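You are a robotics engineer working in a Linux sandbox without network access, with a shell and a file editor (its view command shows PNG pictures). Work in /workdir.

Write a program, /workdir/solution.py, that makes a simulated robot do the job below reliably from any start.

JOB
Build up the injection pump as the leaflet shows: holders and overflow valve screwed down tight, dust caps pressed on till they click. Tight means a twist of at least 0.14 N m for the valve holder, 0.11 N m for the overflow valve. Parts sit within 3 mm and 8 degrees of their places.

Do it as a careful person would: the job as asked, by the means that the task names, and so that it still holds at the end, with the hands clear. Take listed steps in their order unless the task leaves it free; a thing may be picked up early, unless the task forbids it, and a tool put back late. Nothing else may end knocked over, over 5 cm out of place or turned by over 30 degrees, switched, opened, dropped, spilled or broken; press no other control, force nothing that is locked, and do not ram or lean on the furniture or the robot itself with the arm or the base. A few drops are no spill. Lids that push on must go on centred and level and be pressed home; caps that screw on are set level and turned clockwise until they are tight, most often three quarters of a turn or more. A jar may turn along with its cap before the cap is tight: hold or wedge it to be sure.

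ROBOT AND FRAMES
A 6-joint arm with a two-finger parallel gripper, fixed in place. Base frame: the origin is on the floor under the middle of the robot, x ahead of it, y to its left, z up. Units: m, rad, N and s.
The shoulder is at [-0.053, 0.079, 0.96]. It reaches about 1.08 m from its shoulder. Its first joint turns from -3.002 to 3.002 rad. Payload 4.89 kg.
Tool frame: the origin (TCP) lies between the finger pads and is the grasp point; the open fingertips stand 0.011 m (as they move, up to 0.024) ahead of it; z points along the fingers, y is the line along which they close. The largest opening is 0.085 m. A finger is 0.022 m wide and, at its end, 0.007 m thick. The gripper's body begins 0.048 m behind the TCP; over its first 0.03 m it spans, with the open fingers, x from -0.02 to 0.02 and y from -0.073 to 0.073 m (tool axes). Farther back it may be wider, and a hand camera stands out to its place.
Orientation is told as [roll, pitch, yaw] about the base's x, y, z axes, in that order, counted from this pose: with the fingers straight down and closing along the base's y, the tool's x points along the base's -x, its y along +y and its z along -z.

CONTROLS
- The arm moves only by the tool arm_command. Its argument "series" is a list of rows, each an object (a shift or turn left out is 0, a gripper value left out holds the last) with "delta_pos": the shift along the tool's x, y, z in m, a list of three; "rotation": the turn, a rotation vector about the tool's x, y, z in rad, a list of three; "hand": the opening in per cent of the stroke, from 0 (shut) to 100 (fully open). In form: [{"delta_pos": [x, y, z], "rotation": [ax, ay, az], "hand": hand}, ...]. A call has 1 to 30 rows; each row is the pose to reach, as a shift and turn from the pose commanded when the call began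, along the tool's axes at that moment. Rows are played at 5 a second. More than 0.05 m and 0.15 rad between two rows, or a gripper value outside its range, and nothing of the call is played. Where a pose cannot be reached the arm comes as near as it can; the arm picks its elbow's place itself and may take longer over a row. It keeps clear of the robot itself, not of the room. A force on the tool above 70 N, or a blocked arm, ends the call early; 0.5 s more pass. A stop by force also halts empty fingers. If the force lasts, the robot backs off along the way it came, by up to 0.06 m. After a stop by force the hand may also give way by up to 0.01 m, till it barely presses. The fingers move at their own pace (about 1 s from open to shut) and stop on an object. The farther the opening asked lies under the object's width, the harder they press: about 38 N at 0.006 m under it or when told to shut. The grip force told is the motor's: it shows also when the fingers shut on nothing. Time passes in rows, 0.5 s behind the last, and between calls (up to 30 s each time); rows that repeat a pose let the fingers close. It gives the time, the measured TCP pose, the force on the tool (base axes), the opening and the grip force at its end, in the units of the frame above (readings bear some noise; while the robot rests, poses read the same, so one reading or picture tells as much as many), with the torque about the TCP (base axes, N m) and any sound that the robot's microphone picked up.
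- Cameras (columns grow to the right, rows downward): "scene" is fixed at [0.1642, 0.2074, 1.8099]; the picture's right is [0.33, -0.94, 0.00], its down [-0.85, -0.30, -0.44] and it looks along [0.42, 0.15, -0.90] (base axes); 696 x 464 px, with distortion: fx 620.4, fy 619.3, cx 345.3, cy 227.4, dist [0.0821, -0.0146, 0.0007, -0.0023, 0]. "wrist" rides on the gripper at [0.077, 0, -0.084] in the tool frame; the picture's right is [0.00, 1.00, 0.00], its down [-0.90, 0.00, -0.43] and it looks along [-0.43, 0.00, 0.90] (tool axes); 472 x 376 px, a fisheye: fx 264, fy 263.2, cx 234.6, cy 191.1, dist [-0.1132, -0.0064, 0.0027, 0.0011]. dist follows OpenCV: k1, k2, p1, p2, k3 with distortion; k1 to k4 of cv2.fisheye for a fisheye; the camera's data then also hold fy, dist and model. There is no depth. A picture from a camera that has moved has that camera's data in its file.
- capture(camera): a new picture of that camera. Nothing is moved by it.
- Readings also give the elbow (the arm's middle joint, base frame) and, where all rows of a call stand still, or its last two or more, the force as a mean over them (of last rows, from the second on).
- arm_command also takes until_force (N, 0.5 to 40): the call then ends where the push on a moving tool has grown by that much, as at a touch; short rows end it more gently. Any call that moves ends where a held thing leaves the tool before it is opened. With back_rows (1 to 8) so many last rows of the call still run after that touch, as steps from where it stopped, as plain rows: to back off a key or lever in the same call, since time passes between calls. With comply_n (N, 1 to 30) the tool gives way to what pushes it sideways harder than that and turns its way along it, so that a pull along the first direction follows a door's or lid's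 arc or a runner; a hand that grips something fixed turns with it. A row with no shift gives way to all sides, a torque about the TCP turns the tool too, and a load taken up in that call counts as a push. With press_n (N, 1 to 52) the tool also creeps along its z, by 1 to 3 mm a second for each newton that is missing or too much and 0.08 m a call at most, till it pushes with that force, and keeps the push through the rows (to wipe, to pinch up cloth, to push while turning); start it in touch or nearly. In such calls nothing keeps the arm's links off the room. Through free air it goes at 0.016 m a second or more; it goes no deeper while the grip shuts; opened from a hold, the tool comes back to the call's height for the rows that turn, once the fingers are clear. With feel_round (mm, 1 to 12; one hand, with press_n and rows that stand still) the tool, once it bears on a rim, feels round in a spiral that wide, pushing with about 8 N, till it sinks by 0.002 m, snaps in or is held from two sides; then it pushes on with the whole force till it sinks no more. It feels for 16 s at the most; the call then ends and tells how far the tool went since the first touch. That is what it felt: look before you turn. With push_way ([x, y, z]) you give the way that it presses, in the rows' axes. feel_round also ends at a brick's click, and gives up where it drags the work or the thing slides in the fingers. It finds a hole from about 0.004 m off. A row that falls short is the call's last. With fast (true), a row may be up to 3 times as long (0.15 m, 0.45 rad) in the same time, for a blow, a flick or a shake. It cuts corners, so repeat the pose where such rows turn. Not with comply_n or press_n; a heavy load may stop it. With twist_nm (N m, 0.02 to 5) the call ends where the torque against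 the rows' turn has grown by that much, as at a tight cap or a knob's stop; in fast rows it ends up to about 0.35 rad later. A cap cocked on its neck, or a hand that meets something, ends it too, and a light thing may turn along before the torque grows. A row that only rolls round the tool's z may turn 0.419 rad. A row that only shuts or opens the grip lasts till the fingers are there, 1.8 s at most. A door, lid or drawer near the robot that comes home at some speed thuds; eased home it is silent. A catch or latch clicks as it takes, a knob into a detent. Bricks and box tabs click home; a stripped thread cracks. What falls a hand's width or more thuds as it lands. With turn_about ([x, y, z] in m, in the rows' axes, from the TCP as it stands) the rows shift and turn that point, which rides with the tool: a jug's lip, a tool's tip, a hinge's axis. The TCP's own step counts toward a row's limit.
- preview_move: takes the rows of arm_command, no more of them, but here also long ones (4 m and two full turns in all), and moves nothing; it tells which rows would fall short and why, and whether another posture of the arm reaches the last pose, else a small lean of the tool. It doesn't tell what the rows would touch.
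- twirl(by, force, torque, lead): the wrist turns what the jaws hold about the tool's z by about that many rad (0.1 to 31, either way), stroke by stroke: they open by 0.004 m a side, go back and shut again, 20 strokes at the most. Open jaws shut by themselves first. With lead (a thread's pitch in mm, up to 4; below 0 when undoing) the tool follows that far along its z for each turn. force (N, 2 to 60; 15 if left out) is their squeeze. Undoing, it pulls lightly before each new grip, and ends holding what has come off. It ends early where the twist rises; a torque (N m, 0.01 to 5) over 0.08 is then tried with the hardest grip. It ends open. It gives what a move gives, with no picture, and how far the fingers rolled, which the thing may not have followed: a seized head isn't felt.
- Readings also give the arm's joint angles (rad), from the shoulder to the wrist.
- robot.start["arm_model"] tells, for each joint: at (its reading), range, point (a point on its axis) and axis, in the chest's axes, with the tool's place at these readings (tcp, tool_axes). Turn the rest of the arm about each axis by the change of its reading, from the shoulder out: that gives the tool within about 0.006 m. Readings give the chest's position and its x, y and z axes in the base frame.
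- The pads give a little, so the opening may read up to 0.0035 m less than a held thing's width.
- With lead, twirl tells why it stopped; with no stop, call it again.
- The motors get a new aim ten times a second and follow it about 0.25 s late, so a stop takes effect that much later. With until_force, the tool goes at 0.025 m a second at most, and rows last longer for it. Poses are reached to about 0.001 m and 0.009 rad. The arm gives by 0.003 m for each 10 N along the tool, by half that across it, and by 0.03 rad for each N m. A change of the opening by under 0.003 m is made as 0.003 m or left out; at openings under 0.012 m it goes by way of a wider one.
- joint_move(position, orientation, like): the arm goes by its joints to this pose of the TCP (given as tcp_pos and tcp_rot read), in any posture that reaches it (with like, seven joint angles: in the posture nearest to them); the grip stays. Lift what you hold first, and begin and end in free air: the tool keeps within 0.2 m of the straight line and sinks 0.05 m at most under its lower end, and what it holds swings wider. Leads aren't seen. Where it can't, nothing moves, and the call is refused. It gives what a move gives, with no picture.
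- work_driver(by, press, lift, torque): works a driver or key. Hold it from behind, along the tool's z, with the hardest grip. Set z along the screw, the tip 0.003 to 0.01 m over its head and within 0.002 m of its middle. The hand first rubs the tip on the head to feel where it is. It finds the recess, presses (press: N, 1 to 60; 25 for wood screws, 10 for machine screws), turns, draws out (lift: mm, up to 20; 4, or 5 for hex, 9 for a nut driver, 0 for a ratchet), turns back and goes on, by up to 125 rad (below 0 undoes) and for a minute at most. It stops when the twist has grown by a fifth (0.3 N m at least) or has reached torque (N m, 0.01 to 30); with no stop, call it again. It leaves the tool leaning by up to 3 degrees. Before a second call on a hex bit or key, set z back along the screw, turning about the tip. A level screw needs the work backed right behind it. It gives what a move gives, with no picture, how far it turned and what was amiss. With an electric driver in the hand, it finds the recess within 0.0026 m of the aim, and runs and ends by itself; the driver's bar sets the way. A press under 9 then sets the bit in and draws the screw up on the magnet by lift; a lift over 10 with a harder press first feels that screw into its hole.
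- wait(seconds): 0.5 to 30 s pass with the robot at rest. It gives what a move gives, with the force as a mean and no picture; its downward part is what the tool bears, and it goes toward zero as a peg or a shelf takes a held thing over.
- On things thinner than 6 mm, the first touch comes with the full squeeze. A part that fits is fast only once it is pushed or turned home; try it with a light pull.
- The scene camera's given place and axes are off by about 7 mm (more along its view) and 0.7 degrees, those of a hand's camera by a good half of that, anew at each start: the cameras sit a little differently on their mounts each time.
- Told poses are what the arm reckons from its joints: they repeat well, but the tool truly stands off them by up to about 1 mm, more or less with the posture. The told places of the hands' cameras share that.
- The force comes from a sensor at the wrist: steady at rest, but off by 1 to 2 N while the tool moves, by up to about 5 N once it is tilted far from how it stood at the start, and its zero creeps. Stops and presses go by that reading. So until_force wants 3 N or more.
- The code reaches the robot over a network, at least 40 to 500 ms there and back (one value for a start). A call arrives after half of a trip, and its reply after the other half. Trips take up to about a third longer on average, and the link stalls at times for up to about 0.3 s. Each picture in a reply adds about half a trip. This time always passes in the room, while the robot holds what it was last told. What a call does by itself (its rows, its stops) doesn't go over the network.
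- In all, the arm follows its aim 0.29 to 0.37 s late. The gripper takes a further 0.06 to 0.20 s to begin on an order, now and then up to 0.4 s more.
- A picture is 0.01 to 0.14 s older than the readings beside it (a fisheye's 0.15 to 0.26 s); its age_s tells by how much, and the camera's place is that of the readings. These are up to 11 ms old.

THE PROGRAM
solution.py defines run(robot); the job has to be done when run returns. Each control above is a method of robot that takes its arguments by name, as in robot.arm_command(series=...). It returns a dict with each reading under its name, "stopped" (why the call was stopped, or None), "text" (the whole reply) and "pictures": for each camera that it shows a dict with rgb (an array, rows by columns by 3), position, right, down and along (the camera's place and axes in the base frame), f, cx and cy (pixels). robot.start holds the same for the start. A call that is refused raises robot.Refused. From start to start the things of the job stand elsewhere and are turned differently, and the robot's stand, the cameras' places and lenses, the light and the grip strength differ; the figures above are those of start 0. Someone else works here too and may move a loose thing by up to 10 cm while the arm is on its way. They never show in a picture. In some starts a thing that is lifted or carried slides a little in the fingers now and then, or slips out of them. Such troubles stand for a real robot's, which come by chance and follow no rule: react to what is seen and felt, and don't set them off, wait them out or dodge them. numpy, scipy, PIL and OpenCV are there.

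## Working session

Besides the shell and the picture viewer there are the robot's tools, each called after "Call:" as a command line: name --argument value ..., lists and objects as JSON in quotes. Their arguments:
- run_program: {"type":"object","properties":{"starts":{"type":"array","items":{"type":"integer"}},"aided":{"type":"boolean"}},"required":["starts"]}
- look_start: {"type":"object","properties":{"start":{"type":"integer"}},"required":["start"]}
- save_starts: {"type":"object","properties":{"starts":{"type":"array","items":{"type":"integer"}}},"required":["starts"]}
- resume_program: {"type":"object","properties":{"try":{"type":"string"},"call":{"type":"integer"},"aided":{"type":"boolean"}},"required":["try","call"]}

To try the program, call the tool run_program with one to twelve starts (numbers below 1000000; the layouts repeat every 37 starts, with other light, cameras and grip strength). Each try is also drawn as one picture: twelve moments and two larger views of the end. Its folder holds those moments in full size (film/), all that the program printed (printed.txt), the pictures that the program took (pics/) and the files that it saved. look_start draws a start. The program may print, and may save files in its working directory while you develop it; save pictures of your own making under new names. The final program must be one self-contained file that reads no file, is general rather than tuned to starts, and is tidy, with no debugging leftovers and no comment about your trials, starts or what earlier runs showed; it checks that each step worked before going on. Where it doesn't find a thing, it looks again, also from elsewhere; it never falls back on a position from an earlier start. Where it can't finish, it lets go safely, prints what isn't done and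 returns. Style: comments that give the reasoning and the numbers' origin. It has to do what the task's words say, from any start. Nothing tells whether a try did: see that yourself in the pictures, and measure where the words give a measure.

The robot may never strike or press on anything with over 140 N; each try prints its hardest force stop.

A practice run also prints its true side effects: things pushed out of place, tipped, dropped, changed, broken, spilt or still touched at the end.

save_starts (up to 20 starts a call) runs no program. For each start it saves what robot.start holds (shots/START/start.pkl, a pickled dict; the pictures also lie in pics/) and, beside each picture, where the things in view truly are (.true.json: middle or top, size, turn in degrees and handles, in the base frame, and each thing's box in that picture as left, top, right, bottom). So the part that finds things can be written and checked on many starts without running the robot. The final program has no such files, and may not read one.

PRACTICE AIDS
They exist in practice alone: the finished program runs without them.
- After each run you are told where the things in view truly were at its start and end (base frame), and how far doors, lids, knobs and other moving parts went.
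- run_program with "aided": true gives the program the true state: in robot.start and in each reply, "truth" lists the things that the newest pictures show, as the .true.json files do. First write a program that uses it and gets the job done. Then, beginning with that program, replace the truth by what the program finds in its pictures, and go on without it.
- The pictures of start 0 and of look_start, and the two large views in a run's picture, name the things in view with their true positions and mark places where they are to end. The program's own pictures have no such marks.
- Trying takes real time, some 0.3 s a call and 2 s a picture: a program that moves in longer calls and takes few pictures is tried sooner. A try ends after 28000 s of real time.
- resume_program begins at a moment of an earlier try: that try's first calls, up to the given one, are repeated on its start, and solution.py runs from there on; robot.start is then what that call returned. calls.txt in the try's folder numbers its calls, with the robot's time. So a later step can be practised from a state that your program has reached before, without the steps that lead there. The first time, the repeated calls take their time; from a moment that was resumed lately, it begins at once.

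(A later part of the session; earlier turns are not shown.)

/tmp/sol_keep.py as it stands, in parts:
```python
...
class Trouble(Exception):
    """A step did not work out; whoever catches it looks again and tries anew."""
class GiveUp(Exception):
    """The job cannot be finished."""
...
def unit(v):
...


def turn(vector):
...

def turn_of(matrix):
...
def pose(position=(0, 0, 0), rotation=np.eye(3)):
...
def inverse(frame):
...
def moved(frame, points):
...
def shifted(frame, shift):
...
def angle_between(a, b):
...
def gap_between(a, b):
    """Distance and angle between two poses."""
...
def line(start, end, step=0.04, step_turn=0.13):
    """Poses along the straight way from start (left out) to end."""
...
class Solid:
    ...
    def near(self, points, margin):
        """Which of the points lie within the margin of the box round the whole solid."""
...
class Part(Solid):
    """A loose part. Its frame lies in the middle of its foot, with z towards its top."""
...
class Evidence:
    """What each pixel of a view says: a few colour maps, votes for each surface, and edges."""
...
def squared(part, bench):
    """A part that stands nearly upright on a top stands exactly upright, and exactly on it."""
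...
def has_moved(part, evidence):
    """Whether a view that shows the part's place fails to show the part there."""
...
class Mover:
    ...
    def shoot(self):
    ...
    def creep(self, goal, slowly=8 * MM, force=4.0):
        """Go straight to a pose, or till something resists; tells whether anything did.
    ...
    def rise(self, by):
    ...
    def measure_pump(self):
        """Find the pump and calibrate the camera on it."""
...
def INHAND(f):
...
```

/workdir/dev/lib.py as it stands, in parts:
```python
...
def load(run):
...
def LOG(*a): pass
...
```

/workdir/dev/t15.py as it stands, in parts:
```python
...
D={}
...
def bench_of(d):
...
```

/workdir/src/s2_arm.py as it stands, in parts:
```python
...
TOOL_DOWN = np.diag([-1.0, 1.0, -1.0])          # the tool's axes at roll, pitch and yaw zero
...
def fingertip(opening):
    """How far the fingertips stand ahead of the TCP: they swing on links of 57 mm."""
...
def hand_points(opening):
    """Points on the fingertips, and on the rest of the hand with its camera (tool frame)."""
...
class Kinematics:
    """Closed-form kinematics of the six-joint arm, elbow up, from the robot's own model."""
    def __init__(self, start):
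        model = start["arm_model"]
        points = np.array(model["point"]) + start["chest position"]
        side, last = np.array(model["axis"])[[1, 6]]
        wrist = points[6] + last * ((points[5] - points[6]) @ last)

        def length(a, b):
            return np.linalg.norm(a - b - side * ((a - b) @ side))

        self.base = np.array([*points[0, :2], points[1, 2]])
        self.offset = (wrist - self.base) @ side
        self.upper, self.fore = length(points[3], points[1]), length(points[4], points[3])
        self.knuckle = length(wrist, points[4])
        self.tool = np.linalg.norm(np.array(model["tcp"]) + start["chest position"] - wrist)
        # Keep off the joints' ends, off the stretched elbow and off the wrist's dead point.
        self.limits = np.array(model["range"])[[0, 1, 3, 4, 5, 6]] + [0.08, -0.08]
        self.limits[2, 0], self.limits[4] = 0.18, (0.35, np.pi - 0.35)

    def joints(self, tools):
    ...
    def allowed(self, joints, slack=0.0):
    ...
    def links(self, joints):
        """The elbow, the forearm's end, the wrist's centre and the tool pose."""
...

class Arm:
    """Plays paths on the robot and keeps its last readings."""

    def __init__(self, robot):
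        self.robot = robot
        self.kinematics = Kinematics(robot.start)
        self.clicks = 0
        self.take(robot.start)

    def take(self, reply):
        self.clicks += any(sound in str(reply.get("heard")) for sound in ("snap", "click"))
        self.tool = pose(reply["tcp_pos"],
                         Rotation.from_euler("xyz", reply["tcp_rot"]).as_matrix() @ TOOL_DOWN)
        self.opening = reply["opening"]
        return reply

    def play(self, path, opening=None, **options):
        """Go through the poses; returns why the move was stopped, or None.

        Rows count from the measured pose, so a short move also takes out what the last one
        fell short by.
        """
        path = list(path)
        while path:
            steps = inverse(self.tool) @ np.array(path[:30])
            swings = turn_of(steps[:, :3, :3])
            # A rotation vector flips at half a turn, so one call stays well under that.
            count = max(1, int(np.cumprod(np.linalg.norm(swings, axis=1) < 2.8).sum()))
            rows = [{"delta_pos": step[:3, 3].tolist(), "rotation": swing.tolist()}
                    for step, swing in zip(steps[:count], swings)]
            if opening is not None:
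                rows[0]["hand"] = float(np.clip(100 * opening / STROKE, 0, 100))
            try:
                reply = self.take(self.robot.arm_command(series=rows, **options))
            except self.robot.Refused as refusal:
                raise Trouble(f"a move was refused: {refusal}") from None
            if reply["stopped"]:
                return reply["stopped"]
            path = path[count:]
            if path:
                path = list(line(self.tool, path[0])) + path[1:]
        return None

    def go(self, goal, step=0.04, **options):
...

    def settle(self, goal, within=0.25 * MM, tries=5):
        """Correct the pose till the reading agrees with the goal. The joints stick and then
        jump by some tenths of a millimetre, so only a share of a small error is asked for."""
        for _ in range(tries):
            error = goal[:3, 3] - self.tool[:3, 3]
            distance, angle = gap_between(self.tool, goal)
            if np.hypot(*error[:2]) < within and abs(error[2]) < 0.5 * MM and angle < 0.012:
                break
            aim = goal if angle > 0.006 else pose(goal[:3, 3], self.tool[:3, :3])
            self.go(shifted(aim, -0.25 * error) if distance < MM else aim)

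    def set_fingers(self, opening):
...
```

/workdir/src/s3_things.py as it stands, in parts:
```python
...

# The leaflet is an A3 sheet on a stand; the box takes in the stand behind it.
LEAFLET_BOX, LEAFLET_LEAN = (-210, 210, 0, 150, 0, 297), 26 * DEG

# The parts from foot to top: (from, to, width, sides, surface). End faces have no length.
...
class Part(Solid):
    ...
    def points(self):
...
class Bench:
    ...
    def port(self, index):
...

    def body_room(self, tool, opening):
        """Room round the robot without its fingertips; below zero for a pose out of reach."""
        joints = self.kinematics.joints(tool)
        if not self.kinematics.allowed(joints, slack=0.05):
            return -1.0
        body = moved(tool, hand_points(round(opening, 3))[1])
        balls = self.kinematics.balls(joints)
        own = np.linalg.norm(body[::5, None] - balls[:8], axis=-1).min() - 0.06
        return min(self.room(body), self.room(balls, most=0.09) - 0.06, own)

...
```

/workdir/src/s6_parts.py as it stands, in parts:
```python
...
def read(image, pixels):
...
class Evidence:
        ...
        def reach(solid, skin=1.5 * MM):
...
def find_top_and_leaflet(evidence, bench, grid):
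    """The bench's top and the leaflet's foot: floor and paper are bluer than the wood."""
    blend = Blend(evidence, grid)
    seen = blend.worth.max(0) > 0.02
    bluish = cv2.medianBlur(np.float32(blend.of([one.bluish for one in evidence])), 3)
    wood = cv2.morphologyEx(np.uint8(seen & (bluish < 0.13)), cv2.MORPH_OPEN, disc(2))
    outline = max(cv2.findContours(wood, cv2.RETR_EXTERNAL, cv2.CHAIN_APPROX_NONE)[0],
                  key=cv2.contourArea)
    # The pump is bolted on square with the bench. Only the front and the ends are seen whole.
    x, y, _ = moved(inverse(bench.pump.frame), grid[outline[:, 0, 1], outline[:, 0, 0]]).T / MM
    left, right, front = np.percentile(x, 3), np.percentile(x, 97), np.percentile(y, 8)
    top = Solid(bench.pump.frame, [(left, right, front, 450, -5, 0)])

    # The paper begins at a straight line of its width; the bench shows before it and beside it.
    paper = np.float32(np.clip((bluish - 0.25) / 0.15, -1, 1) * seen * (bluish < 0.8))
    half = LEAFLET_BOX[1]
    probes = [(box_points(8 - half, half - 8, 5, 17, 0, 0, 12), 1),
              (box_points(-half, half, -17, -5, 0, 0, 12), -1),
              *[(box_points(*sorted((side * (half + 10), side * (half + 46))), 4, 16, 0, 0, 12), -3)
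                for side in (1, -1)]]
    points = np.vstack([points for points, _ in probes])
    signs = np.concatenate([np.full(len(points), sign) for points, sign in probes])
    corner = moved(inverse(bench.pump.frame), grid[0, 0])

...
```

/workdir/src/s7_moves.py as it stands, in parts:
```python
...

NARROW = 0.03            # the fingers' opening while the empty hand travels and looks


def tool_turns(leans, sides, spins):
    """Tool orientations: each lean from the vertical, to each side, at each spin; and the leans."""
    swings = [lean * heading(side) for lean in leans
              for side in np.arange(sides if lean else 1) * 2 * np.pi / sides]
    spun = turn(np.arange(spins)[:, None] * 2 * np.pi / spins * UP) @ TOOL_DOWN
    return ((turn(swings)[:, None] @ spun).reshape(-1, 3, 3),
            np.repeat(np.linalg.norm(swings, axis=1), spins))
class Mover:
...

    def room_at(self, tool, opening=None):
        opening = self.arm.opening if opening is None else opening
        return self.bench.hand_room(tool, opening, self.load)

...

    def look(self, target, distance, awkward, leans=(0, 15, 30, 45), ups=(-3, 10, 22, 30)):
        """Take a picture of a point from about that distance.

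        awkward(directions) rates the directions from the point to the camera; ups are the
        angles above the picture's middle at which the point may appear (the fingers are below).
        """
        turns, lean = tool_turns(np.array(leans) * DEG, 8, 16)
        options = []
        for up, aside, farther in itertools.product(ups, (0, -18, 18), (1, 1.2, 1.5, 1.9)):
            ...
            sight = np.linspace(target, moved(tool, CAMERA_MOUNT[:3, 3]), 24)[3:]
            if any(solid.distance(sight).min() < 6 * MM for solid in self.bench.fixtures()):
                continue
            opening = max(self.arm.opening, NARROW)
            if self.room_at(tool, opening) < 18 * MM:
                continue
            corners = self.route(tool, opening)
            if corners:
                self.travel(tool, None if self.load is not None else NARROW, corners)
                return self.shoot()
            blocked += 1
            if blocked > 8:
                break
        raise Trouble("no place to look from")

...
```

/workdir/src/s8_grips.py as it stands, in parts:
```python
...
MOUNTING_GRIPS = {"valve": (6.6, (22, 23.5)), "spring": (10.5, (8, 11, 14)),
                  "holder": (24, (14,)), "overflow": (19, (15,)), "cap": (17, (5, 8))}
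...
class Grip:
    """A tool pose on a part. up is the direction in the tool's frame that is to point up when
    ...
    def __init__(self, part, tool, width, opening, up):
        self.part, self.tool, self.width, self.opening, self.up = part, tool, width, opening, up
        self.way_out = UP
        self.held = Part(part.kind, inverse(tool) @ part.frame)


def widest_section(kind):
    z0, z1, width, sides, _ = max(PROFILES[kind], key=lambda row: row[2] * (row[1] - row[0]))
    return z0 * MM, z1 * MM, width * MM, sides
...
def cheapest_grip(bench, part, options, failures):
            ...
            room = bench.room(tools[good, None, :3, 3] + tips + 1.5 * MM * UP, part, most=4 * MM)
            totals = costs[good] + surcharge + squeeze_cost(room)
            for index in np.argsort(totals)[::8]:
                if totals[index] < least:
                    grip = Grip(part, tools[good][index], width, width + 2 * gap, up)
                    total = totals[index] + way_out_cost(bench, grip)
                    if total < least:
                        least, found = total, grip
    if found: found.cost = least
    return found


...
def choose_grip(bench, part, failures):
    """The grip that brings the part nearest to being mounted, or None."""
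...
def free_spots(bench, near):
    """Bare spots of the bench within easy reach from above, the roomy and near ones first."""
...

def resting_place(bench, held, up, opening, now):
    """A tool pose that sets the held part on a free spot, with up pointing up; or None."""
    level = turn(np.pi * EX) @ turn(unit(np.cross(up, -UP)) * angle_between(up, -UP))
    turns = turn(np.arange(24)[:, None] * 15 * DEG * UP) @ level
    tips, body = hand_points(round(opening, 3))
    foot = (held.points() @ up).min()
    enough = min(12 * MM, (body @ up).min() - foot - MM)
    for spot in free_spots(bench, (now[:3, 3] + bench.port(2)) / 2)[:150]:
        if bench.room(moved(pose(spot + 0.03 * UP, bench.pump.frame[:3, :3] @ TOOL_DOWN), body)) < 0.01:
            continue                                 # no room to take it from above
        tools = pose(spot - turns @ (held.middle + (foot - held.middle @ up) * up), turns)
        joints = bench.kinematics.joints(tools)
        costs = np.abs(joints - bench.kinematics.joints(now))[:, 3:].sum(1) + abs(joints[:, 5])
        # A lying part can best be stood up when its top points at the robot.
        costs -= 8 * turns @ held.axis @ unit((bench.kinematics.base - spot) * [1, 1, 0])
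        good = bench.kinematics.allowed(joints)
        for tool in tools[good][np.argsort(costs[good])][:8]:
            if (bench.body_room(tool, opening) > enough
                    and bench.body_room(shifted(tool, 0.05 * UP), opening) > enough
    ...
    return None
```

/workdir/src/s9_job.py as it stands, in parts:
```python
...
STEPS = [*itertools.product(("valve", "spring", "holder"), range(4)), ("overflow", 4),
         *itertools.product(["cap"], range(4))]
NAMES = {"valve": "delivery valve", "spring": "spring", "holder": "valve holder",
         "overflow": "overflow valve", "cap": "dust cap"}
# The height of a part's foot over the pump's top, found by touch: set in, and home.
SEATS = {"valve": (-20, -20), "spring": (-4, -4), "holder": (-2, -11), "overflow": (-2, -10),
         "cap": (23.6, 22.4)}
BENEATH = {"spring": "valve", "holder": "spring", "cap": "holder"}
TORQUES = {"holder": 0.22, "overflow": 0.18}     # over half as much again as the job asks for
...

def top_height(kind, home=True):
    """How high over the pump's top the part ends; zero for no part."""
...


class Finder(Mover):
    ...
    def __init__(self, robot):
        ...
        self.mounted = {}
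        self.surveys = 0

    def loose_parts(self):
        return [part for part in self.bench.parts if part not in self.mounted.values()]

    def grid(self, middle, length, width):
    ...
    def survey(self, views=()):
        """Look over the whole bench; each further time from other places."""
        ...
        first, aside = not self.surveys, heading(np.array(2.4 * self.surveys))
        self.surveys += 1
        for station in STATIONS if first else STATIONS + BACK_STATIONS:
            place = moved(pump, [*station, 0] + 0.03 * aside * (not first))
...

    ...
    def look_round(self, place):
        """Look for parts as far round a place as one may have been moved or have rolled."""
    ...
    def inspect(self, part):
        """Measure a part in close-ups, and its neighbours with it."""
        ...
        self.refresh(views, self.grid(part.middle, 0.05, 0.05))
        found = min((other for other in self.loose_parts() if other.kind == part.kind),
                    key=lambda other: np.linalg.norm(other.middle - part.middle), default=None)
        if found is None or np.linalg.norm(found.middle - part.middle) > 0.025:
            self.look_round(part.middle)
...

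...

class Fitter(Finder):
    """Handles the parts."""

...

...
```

```bash
cd /workdir && rm -rf src_bak2 && cp -r src src_bak2 && cat > /tmp/ed.py <<'EOF'
def sub(path, old, new):
    path='/workdir/src/'+path; s=open(path).read()
    assert s.count(old)==1,(path,s.count(old),old[:60])
    open(path,'w').write(s.replace(old,new))
def between(path, a, b, new):
    path='/workdir/src/'+path; s=open(path).read()
    assert s.count(a)==1,(path,s.count(a),a); i=s.index(a); j=s.index(b,i) if b else len(s)
    open(path,'w').write(s[:i]+new+s[j:])
EOF
cp /tmp/ed.py dev/ed.py; cat > /tmp/e1.py <<'EOF'
exec(open('/workdir/dev/ed.py').read())
sub('s2_arm.py','''        # Keep off the joints' ends, off the stretched elbow and off the wrist's dead point.
        self.limits = np.array(model["range"])[[0, 1, 3, 4, 5, 6]] + [0.08, -0.08]
        self.limits[2, 0], self.limits[4] = 0.18, (0.35, np.pi - 0.35)
''','''        # Keep off the joints' ends and off the wrist's dead point. The elbow is neither
        # stretched nor bent so far that the wrist comes against the robot's own column.
        self.limits = np.array(model["range"])[[0, 1, 3, 4, 5, 6]] + [0.08, -0.08]
        self.limits[2], self.limits[4] = (0.18, 2.6), (0.35, np.pi - 0.35)
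''')
sub('s2_arm.py','within=0.25 * MM, tries=5','within=0.35 * MM, tries=3')
sub('s3_things.py','''# The leaflet is an A3 sheet on a stand; the box takes in the stand behind it.
LEAFLET_BOX, LEAFLET_LEAN = (-210, 210, 0, 150, 0, 297), 26 * DEG
''','''# The leaflet is an A3 sheet on a stand. The box takes in the stand, and 20 mm to either side,
# since the pump may hide a corner of the sheet.
LEAFLET_WIDTH, LEAFLET_LEAN = 420, 26 * DEG
LEAFLET_BOX = (-230, 230, -2, 150, 0, 297)
''')
between('s3_things.py','    def body_room(',None,'''    def body_room(self, tool, opening, forearm=0.06):
        """Room round the robot without its fingertips; below zero for a pose out of reach.

        The forearm is some 40 mm thick from its axis; only in passing may the hand come that near.
        """
        joints = self.kinematics.joints(tool)
        if not self.kinematics.allowed(joints, slack=0.05):
            return -1.0
        body = moved(tool, hand_points(round(opening, 3))[1])
        balls = self.kinematics.balls(joints)
        own = np.linalg.norm(body[::5, None] - balls[:8], axis=-1).min() - forearm
        return min(self.room(body), self.room(balls, most=0.09) - 0.06, own)

    def hand_room(self, tool, opening, load, **options):
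        """Room round the whole robot with what it carries."""
        tips = hand_points(round(opening, 3))[0]
        if load is not None:
            tips = np.vstack([tips, load.points()])
        return min(self.room(moved(tool, tips)), self.body_room(tool, opening, **options))
''')
sub('s6_parts.py','half = LEAFLET_BOX[1]','half = LEAFLET_WIDTH / 2')
sub('s6_parts.py','''    # The pump is bolted on square with the bench. Only the front and the ends are seen whole.''','''    # The pump is bolted on square with the bench. The back edge is beyond the arm's reach.''')
sub('s6_parts.py','front, 450, -5','front, 380, -5')
between('s7_moves.py','    def room_at(','    def look(','''    def room_at(self, tool, opening=None, **options):
        opening = self.arm.opening if opening is None else opening
        return self.bench.hand_room(tool, opening, self.load, **options)

    def raised(self, tools, height):
        """The poses lifted to a height, and drawn towards the robot if the reach needs that."""
        lifted = shifted(tools, np.maximum(0, height - tools[..., 2, 3])[..., None] * UP)
        inward = unit((self.kinematics.base - tools[..., :3, 3]) * [1, 1, 0])
        for _ in range(60):
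            within = self.kinematics.joints(lifted)[..., 2:3] > self.kinematics.limits[2, 0]
            if within.all():
                break
            lifted = shifted(lifted, 5 * MM * inward * ~within)
        return lifted

    def swing(self, corners, step, step_turn):
        """Poses on a way on which all joints turn evenly from corner to corner.

        Such a way cannot leave the arm's reach; where it would sag, it is lifted.
        """
        path = []
        for start, end in zip(corners, corners[1:]):
            first, last = self.kinematics.joints(np.array([start, end]))
            count, excess = 1, np.inf
            while excess > 1 and count < 400:
                leg = self.raised(self.kinematics.links(np.linspace(first, last, count + 1))[3],
                                  np.linspace(start[2, 3], end[2, 3], count + 1))
                steps = inverse(leg[:-1]) @ leg[1:]
                excess = max(np.linalg.norm(steps[:, :3, 3], axis=1).max() / step,
                             np.linalg.norm(turn_of(steps[:, :3, :3]), axis=1).max() / step_turn)
                count = int(np.ceil(count * max(excess, 1)))
            path += list(leg[1:])
        return path

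    def route(self, goal, opening=None):
        """The lowest free way up, across and down to the goal, as its corners; or None."""
        start = self.arm.tool

        def room(tool):
            return self.room_at(tool, opening, forearm=0.04)

        def free(tool):
            # 15 mm of room, less only close to an end that has less itself.
            needed = min(15 * MM, *[little + 0.12 * np.linalg.norm(tool[:3, 3] - place)
                                    for place, little in ends])
            return room(tool) > max(needed - MM, -0.5)

        ends = [(tool[:3, 3], 0.6 * room(tool)) for tool in (start, goal)]
        heights = self.bench.height + LOW + np.array([0, 0.03, 0.07, 0.11, 0.16, 0.22, 0.29])
        # A leaning hand may swing its camera into the forearm; an upright one cannot.
        for straighten, height in itertools.product((False, True), heights):
            corners = [self.raised(tool, height) for tool in (start, goal)]
            if straighten:
                corners[1:1] = [self.raised(upright(tool), height) for tool in corners]
            if np.isnan(self.kinematics.joints(np.array(corners))).any():
                continue
            path = [*self.swing(corners, 0.02, 0.1), *line(start, corners[0], 0.015),
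                    *line(corners[-1], goal, 0.015)]
            if all(map(free, path[::4])) and all(map(free, path)):
                return corners
        return None

    def travel(self, goal, opening=None, corners=None):
        """Go to a pose in free air, setting the empty fingers on the way."""
        opening = opening if self.load is None else None
        corners = corners or self.route(goal, max(self.arm.opening, opening or 0))
        if corners is None:
            raise Trouble("no free way to the next pose")
        first, last = corners[0], corners[-1]
        # The arm follows late and cuts corners, so a corner's pose is given twice. A part is
        # carried at 0.15 m a second, so that it would not fly far if it slipped.
        path = [*line(self.arm.tool, first), first] if first[2, 3] > self.arm.tool[2, 3] else []
        path += [*self.swing(corners, 0.045 if self.load is None else 0.03, 0.14), last]
        stopped = self.arm.play(path, opening=opening)
        distance, angle = gap_between(self.arm.tool, goal)
        if not stopped and (distance > 3 * MM or angle > 0.02):
            stopped = self.arm.play([*line(self.arm.tool, goal, 0.03), goal])
        distance, angle = gap_between(self.arm.tool, goal)
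        if stopped or distance > 8 * MM or angle > 0.05:
            raise Trouble(f"the arm did not get to its goal ({stopped or 'out of reach'})")

''')
sub('s7_moves.py',"self.travel(tool, None if self.load is not None else NARROW, corners)","self.travel(tool, NARROW, corners)")
sub('s7_moves.py','''NARROW = 0.03            # the fingers' opening while the empty hand travels and looks
''','''NARROW = 0.03            # the fingers' opening while the empty hand travels and looks
LOW = 0.11               # at this height the hand and its load clear any loose part, known or not


def upright(tool):
    """The pose with the lean taken out of it."""
    z = tool[:3, 2]
    return pose(tool[:3, 3], turn(unit(np.cross(z, -UP)) * angle_between(z, -UP)) @ tool[:3, :3])
''')
between('s8_grips.py','def resting_place(',None,'''def resting_places(bench, held, up, opening, now):
    """Tool poses that set the held part on a free spot with up pointing up, the best first."""
    level = turn(np.pi * EX) @ turn(unit(np.cross(up, -UP)) * angle_between(up, -UP))
    turns = turn(np.arange(24)[:, None] * 15 * DEG * UP) @ level
    tips, body = hand_points(round(opening, 3))
    foot = (held.points() @ up).min()
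    enough = min(12 * MM, (body @ up).min() - foot - MM)
    from_above = moved(pose(0.03 * UP, bench.pump.frame[:3, :3] @ TOOL_DOWN), body)
    for spot in free_spots(bench, (now[:3, 3] + bench.port(2)) / 2)[:150]:
        if bench.room(from_above + spot) < 0.01:     # no room to take it again
            continue
        tools = pose(spot - turns @ (held.middle + (foot - held.middle @ up) * up), turns)
        joints = bench.kinematics.joints(tools)
        costs = np.abs(joints - bench.kinematics.joints(now))[:, 3:].sum(1) + abs(joints[:, 5])
        # A lying part can best be stood up when its top points at the robot.
        costs -= 8 * turns @ held.axis @ unit((bench.kinematics.base - spot) * [1, 1, 0])
        good = bench.kinematics.allowed(joints)
        for tool in tools[good][np.argsort(costs[good])][:8]:
            if (bench.body_room(tool, opening) > enough
                    and bench.body_room(shifted(tool, 0.05 * UP), opening) > enough
                    and bench.room(moved(tool, tips) + 8 * MM * UP) > 4 * MM):
                yield tool
''')
sub('s8_grips.py','    if found: found.cost = least\n','    if found: found.cost = least   # dev\n')
EOF
python3 /tmp/e1.py && cat > build.py <<'EOF'
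import glob,sys,re
def source(extra=()):
    return '\n\n'.join(open(f).read().rstrip('\n')+'\n' for f in sorted(glob.glob('/workdir/src/s*.py'))+list(extra))
if __name__=='__main__':
    s=source(sys.argv[1:])
    if not sys.argv[1:]:
        s=''.join(l for l in s.splitlines(True) if not re.match(r'\s*(LOG|INHAND)\(',l) and not l.rstrip().endswith('# dev'))
    open('/workdir/solution.py','w').write(s)
EOF
```

```text
(no output)
```

```bash
cd /workdir && cat > /tmp/e2.py <<'EOF'
exec(open('/workdir/dev/ed.py').read())
between('s2_arm.py','class Arm:','    def play(','''class Arm:
    """Plays paths on the robot and keeps its last readings."""

    def __init__(self, robot):
        self.robot = robot
        self.kinematics = Kinematics(robot.start)
        self.clicked = False
        self.note(robot.start)

    def note(self, reply):
        self.clicked |= any(sound in str(reply.get("heard")) for sound in ("snap", "click"))
        self.tool = pose(reply["tcp_pos"],
                         Rotation.from_euler("xyz", reply["tcp_rot"]).as_matrix() @ TOOL_DOWN)
        self.opening = reply["opening"]

    def order(self, control, **arguments):
        """Call a control that moves the robot; returns why it was stopped, or None."""
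        try:
            reply = control(**arguments)
        except self.robot.Refused as refusal:
            raise Trouble(f"a move was refused: {refusal}") from None
        self.note(reply)
        return reply["stopped"]

''')
sub('s2_arm.py','''            try:
                reply = self.take(self.robot.arm_command(series=rows, **options))
            except self.robot.Refused as refusal:
                raise Trouble(f"a move was refused: {refusal}") from None
            if reply["stopped"]:
                return reply["stopped"]
''','''            stopped = self.order(self.robot.arm_command, series=rows, **options)
            if stopped:
                return stopped
''')
sub('s9_job.py','''SEATS = {"valve": (-20, -20), "spring": (-4, -4), "holder": (-2, -11), "overflow": (-2, -10),
         "cap": (23.6, 22.4)}''','''SEATS = {"valve": (-20, -20), "spring": (-4, -4), "holder": (-3.3, -10.8),
         "overflow": (-3.3, -10.8), "cap": (23.6, 22.4)}''')
sub('s9_job.py','''    def loose_parts(self):
        return [part for part in self.bench.parts if part not in self.mounted.values()]
''','''    def loose_parts(self, kind=None):
        return [part for part in self.bench.parts
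                if part not in self.mounted.values() and kind in (None, part.kind)]
''')
sub('s9_job.py','''        found = min((other for other in self.loose_parts() if other.kind == part.kind),
                    key=lambda other: np.linalg.norm(other.middle - part.middle), default=None)
''','''        found = min(self.loose_parts(part.kind), default=None,
                    key=lambda other: np.linalg.norm(other.middle - part.middle))
''')
between('s9_job.py','class Fitter(',None,'''class Handler(Finder):
    """Takes loose parts and puts them down."""

    def __init__(self, robot):
        super().__init__(robot)
        self.grip = None
        self.failures = []               # tool poses at which taking a part went wrong
        self.lost_at = None              # about where a part has slipped out of the fingers

    def choose(self, kind):
        """The handiest loose part of a kind; upright and near ones first, stubborn ones last."""
        def effort(part):
            tries = sum(np.linalg.norm(tool[:3, 3] - part.middle) < 0.035 for tool in self.failures)
            return (0.7 * tries + (part.axis[2] < 0.999)
                    + np.linalg.norm(part.middle - self.arm.tool[:3, 3]))

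        for _ in range(3):
            if not self.loose_parts(kind):
                self.survey()
        if not self.loose_parts(kind):
            raise GiveUp(f"no {NAMES[kind]} is to be found")
        return min(self.loose_parts(kind), key=effort)

    def fetch(self, kind):
        """Take a part; tells whether it is now held ready for mounting, or was only set out."""
        part = self.inspect(self.choose(kind))
        grip = choose_grip(self.bench, part, self.failures)
        if grip is None:
            # Make room by taking a neighbour away.
            self.failures.append(pose(part.middle))
            others = [other for other in self.loose_parts()
                      if other is not part and other.distance(part.points()).min() < 0.025]
            if others:
                neighbour = self.inspect(others[len(self.failures) % len(others)])
                grip = choose_grip(self.bench, neighbour, self.failures)
        if grip is None:
            raise Trouble(f"there is no room to take a {NAMES[kind]}")
        LOG('grip', grip.part.kind, '%.1f' % grip.cost, grip.up, grip.tool[:3, 2], '%.1f %.1f' % (grip.width / MM, grip.opening / MM), grip.way_out)
        self.failures.append(grip.tool)
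        self.travel(shifted(grip.tool, 0.05 * grip.way_out), grip.opening)
        if has_moved(grip.part, Evidence(self.shoot(), self.bench)):
            raise Trouble(f"the {NAMES[grip.part.kind]} has moved")
        self.take(grip)
        self.failures.pop()
        if grip.up is None and grip.part.kind == kind:
            return True
        self.put_down()
        return False

    def take(self, grip):
        """From above the part: close in, grip and lift."""
        self.grip = grip
        self.creep(grip.tool, force=5.0)
        if gap_between(self.arm.tool, grip.tool)[0] > 2.5 * MM:
            self.arm.go(shifted(self.arm.tool, 0.04 * grip.way_out))
            raise Trouble(f"the fingers did not get down to the {NAMES[grip.part.kind]}")
        # The pads centre the part between them; along them it stays where it is.
        short = (grip.tool[:3, 3] - self.arm.tool[:3, 3]) @ self.arm.tool[:3, :3] * [1, 0, 1]
        self.arm.set_fingers(grip.narrowest - 6 * MM)
        # A narrower opening means that only an edge is pinched, a wider one that something
        # else is between the pads.
        if not grip.narrowest - 1.5 * MM < self.arm.opening < grip.width + 4.5 * MM:
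            self.arm.set_fingers(grip.opening)
            self.arm.go(shifted(self.arm.tool, 0.04 * grip.way_out))
            raise Trouble(f"the fingers did not close on the {NAMES[grip.part.kind]}")
        self.load = Part(grip.part.kind, shifted(grip.held.frame, short))
        self.bench.parts = [part for part in self.bench.parts if part is not grip.part]
        self.arm.go(shifted(self.arm.tool, 0.05 * grip.way_out), 0.02)
        self.check_load()

    def holding(self):
        """Empty fingers would have closed to the 6 mm less that they were told."""
        return self.arm.opening > self.grip.narrowest - 4 * MM

    def check_load(self):
        INHAND(self)
        if not self.holding():
            raise Trouble(f"the {NAMES[self.load.kind]} slipped out of the fingers")

    def let_go(self):
        self.arm.set_fingers(self.arm.opening + 10 * MM)
        part, self.load = Part(self.load.kind, self.arm.tool @ self.load.frame), None
        return part

    def resting_place(self):
        """Where the carried part can be put down, if need be where it lay; and the way out."""
        up = -UP if self.grip.up is None else self.grip.up
        tools = resting_places(self.bench, self.load, up, self.arm.opening + 10 * MM, self.arm.tool)
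        for tool in itertools.islice(tools, 0, 30, 3):
            if self.route(shifted(tool, 0.04 * UP)):
                return tool, UP
        self.failures.append(self.grip.tool)
        return self.grip.tool, self.grip.way_out

    def put_down(self):
        """Set the carried part on the bench.

        If it touches down too early, something unknown is there, and the spot counts as taken
        till it is looked at. If it does so on another spot too, the part has slid in the fingers.
        """
        for _ in range(2):
            tool, way_out = self.resting_place()
            self.travel(shifted(tool, 0.04 * way_out))
            self.check_load()
            self.creep(shifted(tool, -4 * MM * UP), slowly=12 * MM)
            LOG('put down at %.1f' % ((self.arm.tool[2, 3] - tool[2, 3]) * 1000))
            self.check_load()
            if self.arm.tool[2, 3] < tool[2, 3] + 9 * MM:
                break
            spot = [*moved(tool, self.load.middle)[:2], self.bench.height]
            self.bench.parts.append(Part(self.load.kind, pose(spot)))
        self.bench.parts.append(squared(self.let_go(), self.bench))
        self.arm.go(self.raised(shifted(self.arm.tool, 0.05 * way_out), 0), 0.02)

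    def back_off(self):
        """After a trouble: note a loss, and get the hand clear."""
        if self.load is not None and not self.holding():
            # The fingers take a while to close on nothing, so the part left some 80 mm earlier.
            back = self.grip.tool[:3, 3] - self.arm.tool[:3, 3]
            self.lost_at = self.arm.tool[:3, 3] + unit(back) * min(0.08, np.linalg.norm(back))
            self.load = None
        if self.arm.tool[2, 3] < self.bench.height + PUMP_TOP + 0.09:
            with contextlib.suppress(Trouble):
                self.rise(0.05)

    def recover(self):
        """Empty the hand, and find again what has slipped out of it."""
        if self.load is not None:
            self.put_down()
        if self.lost_at is not None:
            place, self.lost_at = self.lost_at, None
            known = len(self.loose_parts(self.grip.part.kind))
            self.look_round(place)
            self.search_due |= len(self.loose_parts(self.grip.part.kind)) <= known
        if self.search_due:
            self.survey()


class Fitter(Handler):
    """Mounts the parts on the pump."""

    def over_port(self, index, height, point):
        """The upright tool pose that has a point of the tool's frame so high over a port.

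        The fingers close across the row of ports, where there is most room for them.
        """
        turns = self.bench.pump.frame[:3, :3] @ turn([0 * UP, np.pi * UP]) @ TOOL_DOWN
        tools = pose(self.bench.port(index) + height * UP - turns @ point, turns)
        # Of the two ways round, take the one that leaves the wrist nearer to its middle.
        return tools[np.argmin(np.abs(np.nan_to_num(self.kinematics.joints(tools)[:, 5], nan=9)))]

    def height_of(self, point, index):
        return moved(self.arm.tool, point)[2] - self.bench.port(index)[2]

    def insert(self, index):
        """Lower the carried part into or onto a port till it rests on its seat."""
        kind, foot = self.load.kind, self.load.frame[:3, 3]
        seat, rim = SEATS[kind][0] * MM, top_height(BENEATH.get(kind))
        above = self.over_port(index, rim + 5 * MM, foot)
        # A part that slips should fall a short way, and on the bare bench. So it is carried low,
        # and it comes over the pump only at the end, from the front.
        front = shifted(above, -0.09 * self.bench.pump.frame[:3, 1])
        front[2, 3] = self.bench.height + LOW
        if self.room_at(front) > 15 * MM:
            self.travel(front)
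        self.travel(shifted(above, 0.02 * UP))
        self.check_load()
        if not self.creep(above, slowly=3 * MM):
            self.arm.settle(above)
            self.creep(self.over_port(index, seat - 1.5 * MM, foot), slowly=0.05, force=7.0)
        # A thread has to be at its start. Other parts are 9 mm or more too high on a rim, and
        # from less they drop home. If the part bears on a rim, the hand feels round for the way in.
        for spiral in (0, 3, 6):
            if spiral:
                self.arm.play([self.arm.tool] * 5, press_n=8, feel_round=spiral)
            LOG('insert', kind, index, spiral, 'short of seat %.1f' % ((self.height_of(foot, index) - seat) * 1000))
            self.check_load()
            if self.height_of(foot, index) < seat + (1.5 if kind in TORQUES else 6) * MM:
                return
        raise Trouble(f"the {NAMES[kind]} did not go in")

    def feel_top(self, kind, index):
        """Touch what stands in a port with the shut fingers; gives its height over the pump."""
        tip, rim = fingertip(0) * UP, top_height(BENEATH.get(kind))
        above = self.over_port(index, rim + PROFILES[kind][-1][1] * MM + 5 * MM, tip)
        if self.arm.tool[2, 3] < above[2, 3]:
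            self.rise(above[2, 3] - self.arm.tool[2, 3])
        self.travel(above)
        self.arm.set_fingers(0)
        # Go slowly from just above where the part is hoped to be.
        for low in (top_height(kind) - 3 * MM, -2 * MM):
            if self.creep(self.over_port(index, low, tip), slowly=8 * MM):
                break
        LOG('top', kind, index, '%.1f want %.1f' % (self.height_of(tip, index) * 1000, top_height(kind) * 1000))
        return self.height_of(tip, index)

    def twirl(self, by, torque):
        # Both threads advance about 2 mm a turn.
        return self.arm.order(self.robot.twirl, by=by, force=15, torque=torque,
                              lead=2 * np.sign(by))

    def straddle(self, kind, index):
        """Bring the open fingers down round the hexagon of a part that stands in its port."""
        opening = widest_section(kind)[2] / 0.866 + 8 * MM
        tip = fingertip(opening) * UP
        self.rise(0.03)
        self.travel(self.over_port(index, top_height(kind, home=False) + 8 * MM, tip), opening)
        if self.creep(self.over_port(index, 12 * MM, tip), slowly=0):
            raise Trouble(f"the fingers do not get round the {NAMES[kind]}")

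    def tighten(self, kind, index):
        """Screw the part down; tells whether the wrist felt the torque."""
        if self.load is None:
            self.straddle(kind, index)
        self.load = None
        # The threads are some 22 rad long, more than one call does. Beyond 28 rad the
        # fingertips, which follow the thread, would come down on the pump.
        stopped = self.twirl(19, TORQUES[kind]) or self.twirl(9, TORQUES[kind])
        LOG('twirl', stopped)
        return "torque asked for" in str(stopped)

    def press_cap(self):
        """With the shut fingers on the cap, press ever harder till it clicks.

        No push fit takes more than 45 N, so after the last press the cap is on in any case.
        """
        for force in (12, 22, 32, 42, 52):
            if not self.arm.clicked:
                self.arm.play([self.arm.tool] * 8, press_n=force)
                LOG('press', force, self.arm.clicked)
        return True

    def take_out(self, kind, index, top):
        """Take a part that sits wrongly in a port back to the bench."""
        if kind in TORQUES:
            self.straddle(kind, index)
            self.twirl(-19, 2 * TORQUES[kind])
            self.arm.set_fingers(0.04)
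            top = self.feel_top(kind, index)
        self.rise(0.02)
        width, heights = MOUNTING_GRIPS[kind]
        foot = top - PROFILES[kind][-1][1] * MM
        tip = fingertip(width * MM) * UP
        tool = self.over_port(index, max(foot + heights[0] * MM, 2 * MM), tip)
        part = Part(kind, pose(self.bench.port(index) + foot * UP))
        grip = Grip(part, tool, width * MM, (width + 14) * MM, None)
        self.travel(pose([*tool[:2, 3], self.arm.tool[2, 3]], tool[:3, :3]), grip.opening)
        self.take(grip)
        self.put_down()

    def mount(self, kind, index):
        """Do one step of the leaflet. What comes next is told by the height felt at the port."""
        empty, home = top_height(BENEATH.get(kind)), top_height(kind)
        set_in = top_height(kind, home=False)
        bare, fastened, troubles = True, False, []
        for _ in range(36):
            try:
                self.recover()
                if bare:
                    if not self.fetch(kind):
                        continue
                    bare = fastened = self.arm.clicked = False
                    self.insert(index)
                    if kind in TORQUES:
                        fastened = self.tighten(kind, index)
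                    else:
                        self.let_go()
                top = self.feel_top(kind, index)
                fast = fastened or set_in == home or (kind == "cap" and self.arm.clicked)
                bare = top < empty + 2 * MM
                if fast and abs(top - home) < 1.8 * MM:
                    part = Part(kind, pose(self.bench.port(index) + SEATS[kind][1] * MM * UP))
                    self.mounted[kind, index] = part
                    self.bench.parts.append(part)
                    return self.rise(0.03)
                if bare:
                    self.rise(0.03)
                elif not fast and top < set_in + 2 * MM:
                    fastened = self.press_cap() if kind == "cap" else self.tighten(kind, index)
                else:
                    fastened = self.arm.clicked = False
                    self.take_out(kind, index, top)
            except Trouble as trouble:
                if str(trouble) not in troubles:
                    print(f"{name_of(kind, index)}: {trouble}")
                LOG('TROUBLE', trouble)
                troubles.append(str(trouble))
                # When much goes wrong, what is known of the bench may be out of date.
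                self.search_due |= len(troubles) % 4 == 0
                self.back_off()
        raise GiveUp(f"too many attempts went wrong with the {name_of(kind, index)}")

    def get_ready(self):
        for _ in range(3):
            try:
                return self.survey(self.measure_pump())
            except Trouble as trouble:
                print(trouble)
                self.back_off()
        raise GiveUp("the pump could not be measured")

    def retire(self):
        """Put down what is still in the hand, and end high over the bench."""
        for _ in range(3):
            try:
                if self.load is not None:
                    self.put_down()
                return self.travel(self.raised(self.arm.tool, self.bench.height + 0.3), NARROW)
            except Trouble:
                self.back_off()


def run(robot):
    fitter = Fitter(robot)
    try:
        fitter.get_ready()
        for kind, index in STEPS:
            fitter.mount(kind, index)
    except GiveUp as reason:
        print(f"Stopping: {reason}.")
    finally:
        fitter.retire()
        left = [name_of(*step) for step in STEPS if step not in fitter.mounted]
        print(f"Not done: {', '.join(left)}." if left else "The pump is built up.")
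''')
sub('s9_job.py','''def top_height(''','''def name_of(kind, index):
    return NAMES[kind] if kind == "overflow" else f"{NAMES[kind]} {index + 1}"


def top_height(''')
sub('s9_job.py','''        self.surveys = 0
''','''        self.surveys, self.search_due = 0, False
''')
sub('s9_job.py','''        self.surveys += 1
''','''        self.surveys, self.search_due = self.surveys + 1, False
''')
sub('s8_grips.py','''        self.held = Part(part.kind, inverse(tool) @ part.frame)
''','''        self.held = Part(part.kind, inverse(tool) @ part.frame)
        # A hexagon that is taken by its corners may roll onto its flats.
        flats, sides = widest_section(part.kind)[2:]
        self.narrowest = flats if sides and width < flats / 0.86 else width
''')
EOF
python3 /tmp/e2.py && cat > dev/t23.py <<'EOF'
import sys
exec(open('/workdir/dev/t15.py').read().split("if __name__")[0])
class FA: pass
for r in sorted(D)[int(sys.argv[1])::2]:
    b=bench_of(D[r]); txt=[]; t0=time.time()
    m=Fitter.__new__(Fitter); m.kinematics=b.kinematics; m.bench=b; m.arm=FA(); m.failures=[]
    for kind in ('valve','spring','holder','overflow','cap'):
        for p in [p for p in b.parts if p.kind==kind]:
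            g=choose_grip(b,p,[]); tilt=angle_between(p.axis,UP)/DEG
            if g is None: txt.append(f'{kind[0]}{tilt:.0f}:NONE'); b.parts.remove(p); continue
            m.load=None; m.arm.opening=0.03
            m.arm.tool=m.raised(pose(p.middle,turn(np.arctan2(*(p.middle-b.kinematics.base)[1::-1])*UP)@TOOL_DOWN),b.height+0.1)
            c=m.route(shifted(g.tool,0.05*g.way_out),g.opening)
            b.parts.remove(p)
            m.load=g.held; m.grip=g; m.arm.opening=g.width; m.arm.tool=shifted(g.tool,0.05*g.way_out)
            f=lambda c:'X' if c is None else ('U' if len(c)>2 else '')+'%.0f'%((min(c[0][2,3],c[-1][2,3])-b.height)*100)
            if g.up is None:
                above=m.over_port(1,top_height(BENEATH.get(kind))+0.025,g.held.frame[:3,3]); front=shifted(above,-0.09*b.pump.frame[:3,1]); front[2,3]=b.height+LOW
                ok=m.room_at(front)>0.015; c2=m.route(front); m.arm.tool=front; c3=m.route(above)
                s=f'{f(c)},{f(c2)},{f(c3)}'+('' if ok else '!')
                if s not in('11,11,18','11,11,14'): txt.append(f'{kind[0]}:D {s}')
            else:
                T,w=m.resting_place(); c2=m.route(shifted(T,0.04*w))
                mode='S' if abs(g.held.axis@g.up)>0.9 else 'L'
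                s=f'{f(c)},{f(c2)}'+('!BACK' if T is g.tool else '')
                if s!='11,11' or mode=='L': txt.append(f'{kind[0]}{tilt:.0f}:{mode} {s}')
    print(r[9:],f'{time.time()-t0:.0f}s',' | '.join(txt),flush=True)
EOF
export OMP_NUM_THREADS=1 OPENBLAS_NUM_THREADS=1; (python3 dev/t23.py 0 > /tmp/o0 2>&1 & python3 dev/t23.py 1 > /tmp/o1 2>&1; wait); cat /tmp/o0 /tmp/o1
```

```text
start1 6s s0:S 11,18 | s:D 11,18,14 | h90:L 11,11 | h90:L 11,11 | c90:L 11,11 | c90:L 11,11 | c:D 11,18,14 | c90:L 11,11
start0 7s o90:L 11,11 | c:D 11,18,14 | c90:L 11,11 | c:D 11,14,14
start11 9s v:D 11,18,18 | v:D 11,18,18 | s:D 11,18,14 | h90:L 18,11 | h90:L 11,11 | c:D 11,18,14
start15 6s v0:S 11,18 | v:D 11,18,18 | v90:L 11,18 | s:D 11,18,14 | h90:L 11,11 | h90:L 11,11 | o128:L 11,11 | c:D 11,18,14 | c:D 11,18,14
start2 17s v:D 11,18,18 | s0:S X,11!BACK | s:D 11,18,14 | h90:S 11,18 | h90:S 14,11 | h90:L 11,14
start4 9s v:D 11,11,X | v:D 11,11,X | v:D 11,11,X | s0:S 14,18 | s:D 11,11,X | s:D 11,11,X | h90:L 11,11 | o114:L 11,14 | c:D 11,18,X | c:D 11,11,X | c:D 11,11,X | c:D 11,11,X
start8 6s v90:L 11,18 | s:D 11,18,14 | s:D 11,14,14 | s:D 11,18,14 | c90:L 11,11
start5 7s s0:S 11,14 | s0:S 11,14 | h90:L 11,11 | h90:S 11,18 | o90:L 11,11 | c:D 11,11,X | c:D 11,11,X | c:D 11,11,X | c:D 11,11,X
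start10 5s v:D 11,18,18 | v90:L 11,11 | s:D 11,14,14 | h90:S 11,18
start13 8s v90:L 11,14 | s0:S 11,18 | s:D 11,14,14 | o90:L 11,11 | c:D 11,18,14 | c:D 11,18,14
start16 6s v:D 11,18,18 | v:D 11,18,18 | v:D 11,18,18 | s:D 11,18,14 | h114:S 18,11 | h90:L 11,11 | c:D 11,18,14
start3 11s v0:S 11,14 | s:D 11,18,14 | h90:L 11,11 | h90:L 11,11 | c:D 11,14,14 | c:D 11,18,14
start7 7s v:D 11,18,18 | v:D X,18,18 | h90:L 11,11 | c:D 11,18,14 | c:D 11,18,14
start9 16s v:D 11,14,18 | s0:S X,18 | h90:S 18,11 | h90:L 11,11 | c:D 11,18,14
```

```bash
cd /workdir && cat > dev/t24.py <<'EOF'
import sys
exec(open('/workdir/dev/t15.py').read().split("if __name__")[0])
class FA: pass
def why(m,goal,opening=None):
    b=m.bench; K=m.kinematics; start=m.arm.tool; op=opening or m.arm.opening
    print(' ends',K.joints(start).round(2),K.joints(goal).round(2),'%.0f %.0f'%(m.room_at(start,op)*1000,m.room_at(goal,op)*1000), start[:3,3],goal[:3,3])
    for h in (0.11,0.18,0.27):
        c=[m.raised(t,b.height+h) for t in (start,goal)]
        path=[*line(start,c[0],0.015),*m.swing(c,0.02,0.1),*line(c[-1],goal,0.015)]
        R=[m.room_at(t,op,forearm=0.04) for t in path]; i=int(np.argmin(R)); t=path[i]
        tips,body=hand_points(round(op,3)); j=K.joints(t)
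        print('  ',h,i,len(path),'%.0f'%(R[i]*1000),t[:3,3],j.round(2),[('%.0f'%(1000*s.distance(moved(t,np.vstack([tips,body]))).min()),'%.0f'%(1000*s.distance(K.balls(j)).min()-60)) for s in (b.pump,b.leaflet)])
def mk(r):
    b=bench_of(D[[k for k in D if k.endswith(r)][0]]); m=Fitter.__new__(Fitter); m.kinematics=b.kinematics; m.bench=b; m.arm=FA(); m.failures=[]; return m,b
m,b=mk('start4'); p=[p for p in b.parts if p.kind=='valve'][0]; g=choose_grip(b,p,[]); m.load=g.held; m.arm.opening=g.width
above=m.over_port(1,0.025,g.held.frame[:3,3]); front=shifted(above,-0.09*b.pump.frame[:3,1]); front[2,3]=b.height+LOW
m.arm.tool=front; why(m,above)
for r,kind in (('start2','spring'),('start7','valve'),('start9','spring')):
    m,b=mk(r); print(r)
    for p in [p for p in b.parts if p.kind==kind]:
        g=choose_grip(b,p,[]); m.load=None; m.arm.opening=0.03
        m.arm.tool=m.raised(pose(p.middle,turn(np.arctan2(*(p.middle-b.kinematics.base)[1::-1])*UP)@TOOL_DOWN),b.height+0.1)
        if m.route(shifted(g.tool,0.05*g.way_out),g.opening) is None: why(m,shifted(g.tool,0.05*g.way_out),g.opening)
EOF
export OMP_NUM_THREADS=1 OPENBLAS_NUM_THREADS=1; python3 dev/t24.py
```

```text
 ends [ 0.08  0.91  0.99  1.9   1.57 -1.29] [ 0.05  1.24  0.19  1.43  1.57 -1.31] 26 23 [0.8536 0.1973 0.8501] [0.9417 0.1789 0.9123]
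   0.11 4 10 -3 [0.9134 0.1897 0.8828] [ 0.06  1.07  0.59  1.67  1.57 -1.3 ] [('0', '207'), ('216', '294')]
   0.18 11 12 23 [0.9417 0.1789 0.9123] [ 0.05  1.24  0.19  1.43  1.57 -1.31] [('30', '236'), ('203', '280')]
   0.27 22 23 23 [0.9417 0.1789 0.9123] [ 0.05  1.24  0.19  1.43  1.57 -1.31] [('30', '236'), ('203', '280')]
start2
 ends [-0.42  0.6   1.59  2.2   1.57 -0.2 ] [-0.33  0.62  1.68  2.43  1.8   1.09] -2 10 [ 0.7152 -0.1493  0.8391] [ 0.7145 -0.1437  0.8204]
   0.11 2 16 -2 [ 0.715  -0.1485  0.8491] [-0.41  0.58  1.6   2.2   1.61 -0.  ] [('-2', '182'), ('180', '253')]
   0.18 0 26 -2 [ 0.7152 -0.1493  0.8524] [-0.42  0.58  1.58  2.17  1.57 -0.2 ] [('-2', '184'), ('184', '255')]
   0.27 0 38 -2 [ 0.7152 -0.1493  0.8533] [-0.42  0.58  1.58  2.17  1.57 -0.2 ] [('-2', '185'), ('184', '256')]
start7
 ends [-0.9   0.87  1.1   1.97  1.57 -0.17] [-0.89  0.88  1.09  1.97  1.57 -1.42] -1 10 [ 0.6527 -0.5343  0.8391] [ 0.6579 -0.5313  0.837 ]
   0.11 0 15 -1 [ 0.6527 -0.5343  0.8491] [-0.9   0.86  1.09  1.95  1.57 -0.17] [('-1', '180'), ('84', '153')]
   0.18 0 25 -1 [ 0.6527 -0.5343  0.8524] [-0.9   0.86  1.09  1.94  1.57 -0.17] [('-1', '184'), ('86', '155')]
   0.27 0 37 -1 [ 0.6527 -0.5343  0.8533] [-0.9   0.86  1.09  1.94  1.57 -0.17] [('-1', '184'), ('86', '155')]
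start9
 ends [ 0.47  1.3   0.25  1.55  1.57 -0.15] [ 0.64  1.44  0.45  2.64  2.15 -2.61] -25 5 [0.8006 0.5309 0.8403] [0.8676 0.5979 0.8149]
   0.11 1 32 -22 [0.8061 0.5339 0.8503] [ 0.48  1.31  0.22  1.55  1.59 -0.24] [('-22', '175'), ('146', '228')]
   0.18 0 42 -21 [0.7986 0.5294 0.8536] [ 0.47  1.28  0.26  1.54  1.57 -0.15] [('-21', '181'), ('155', '229')]
   0.27 0 54 -22 [0.7976 0.5287 0.8545] [ 0.47  1.27  0.28  1.55  1.57 -0.15] [('-22', '182'), ('156', '230')]
```

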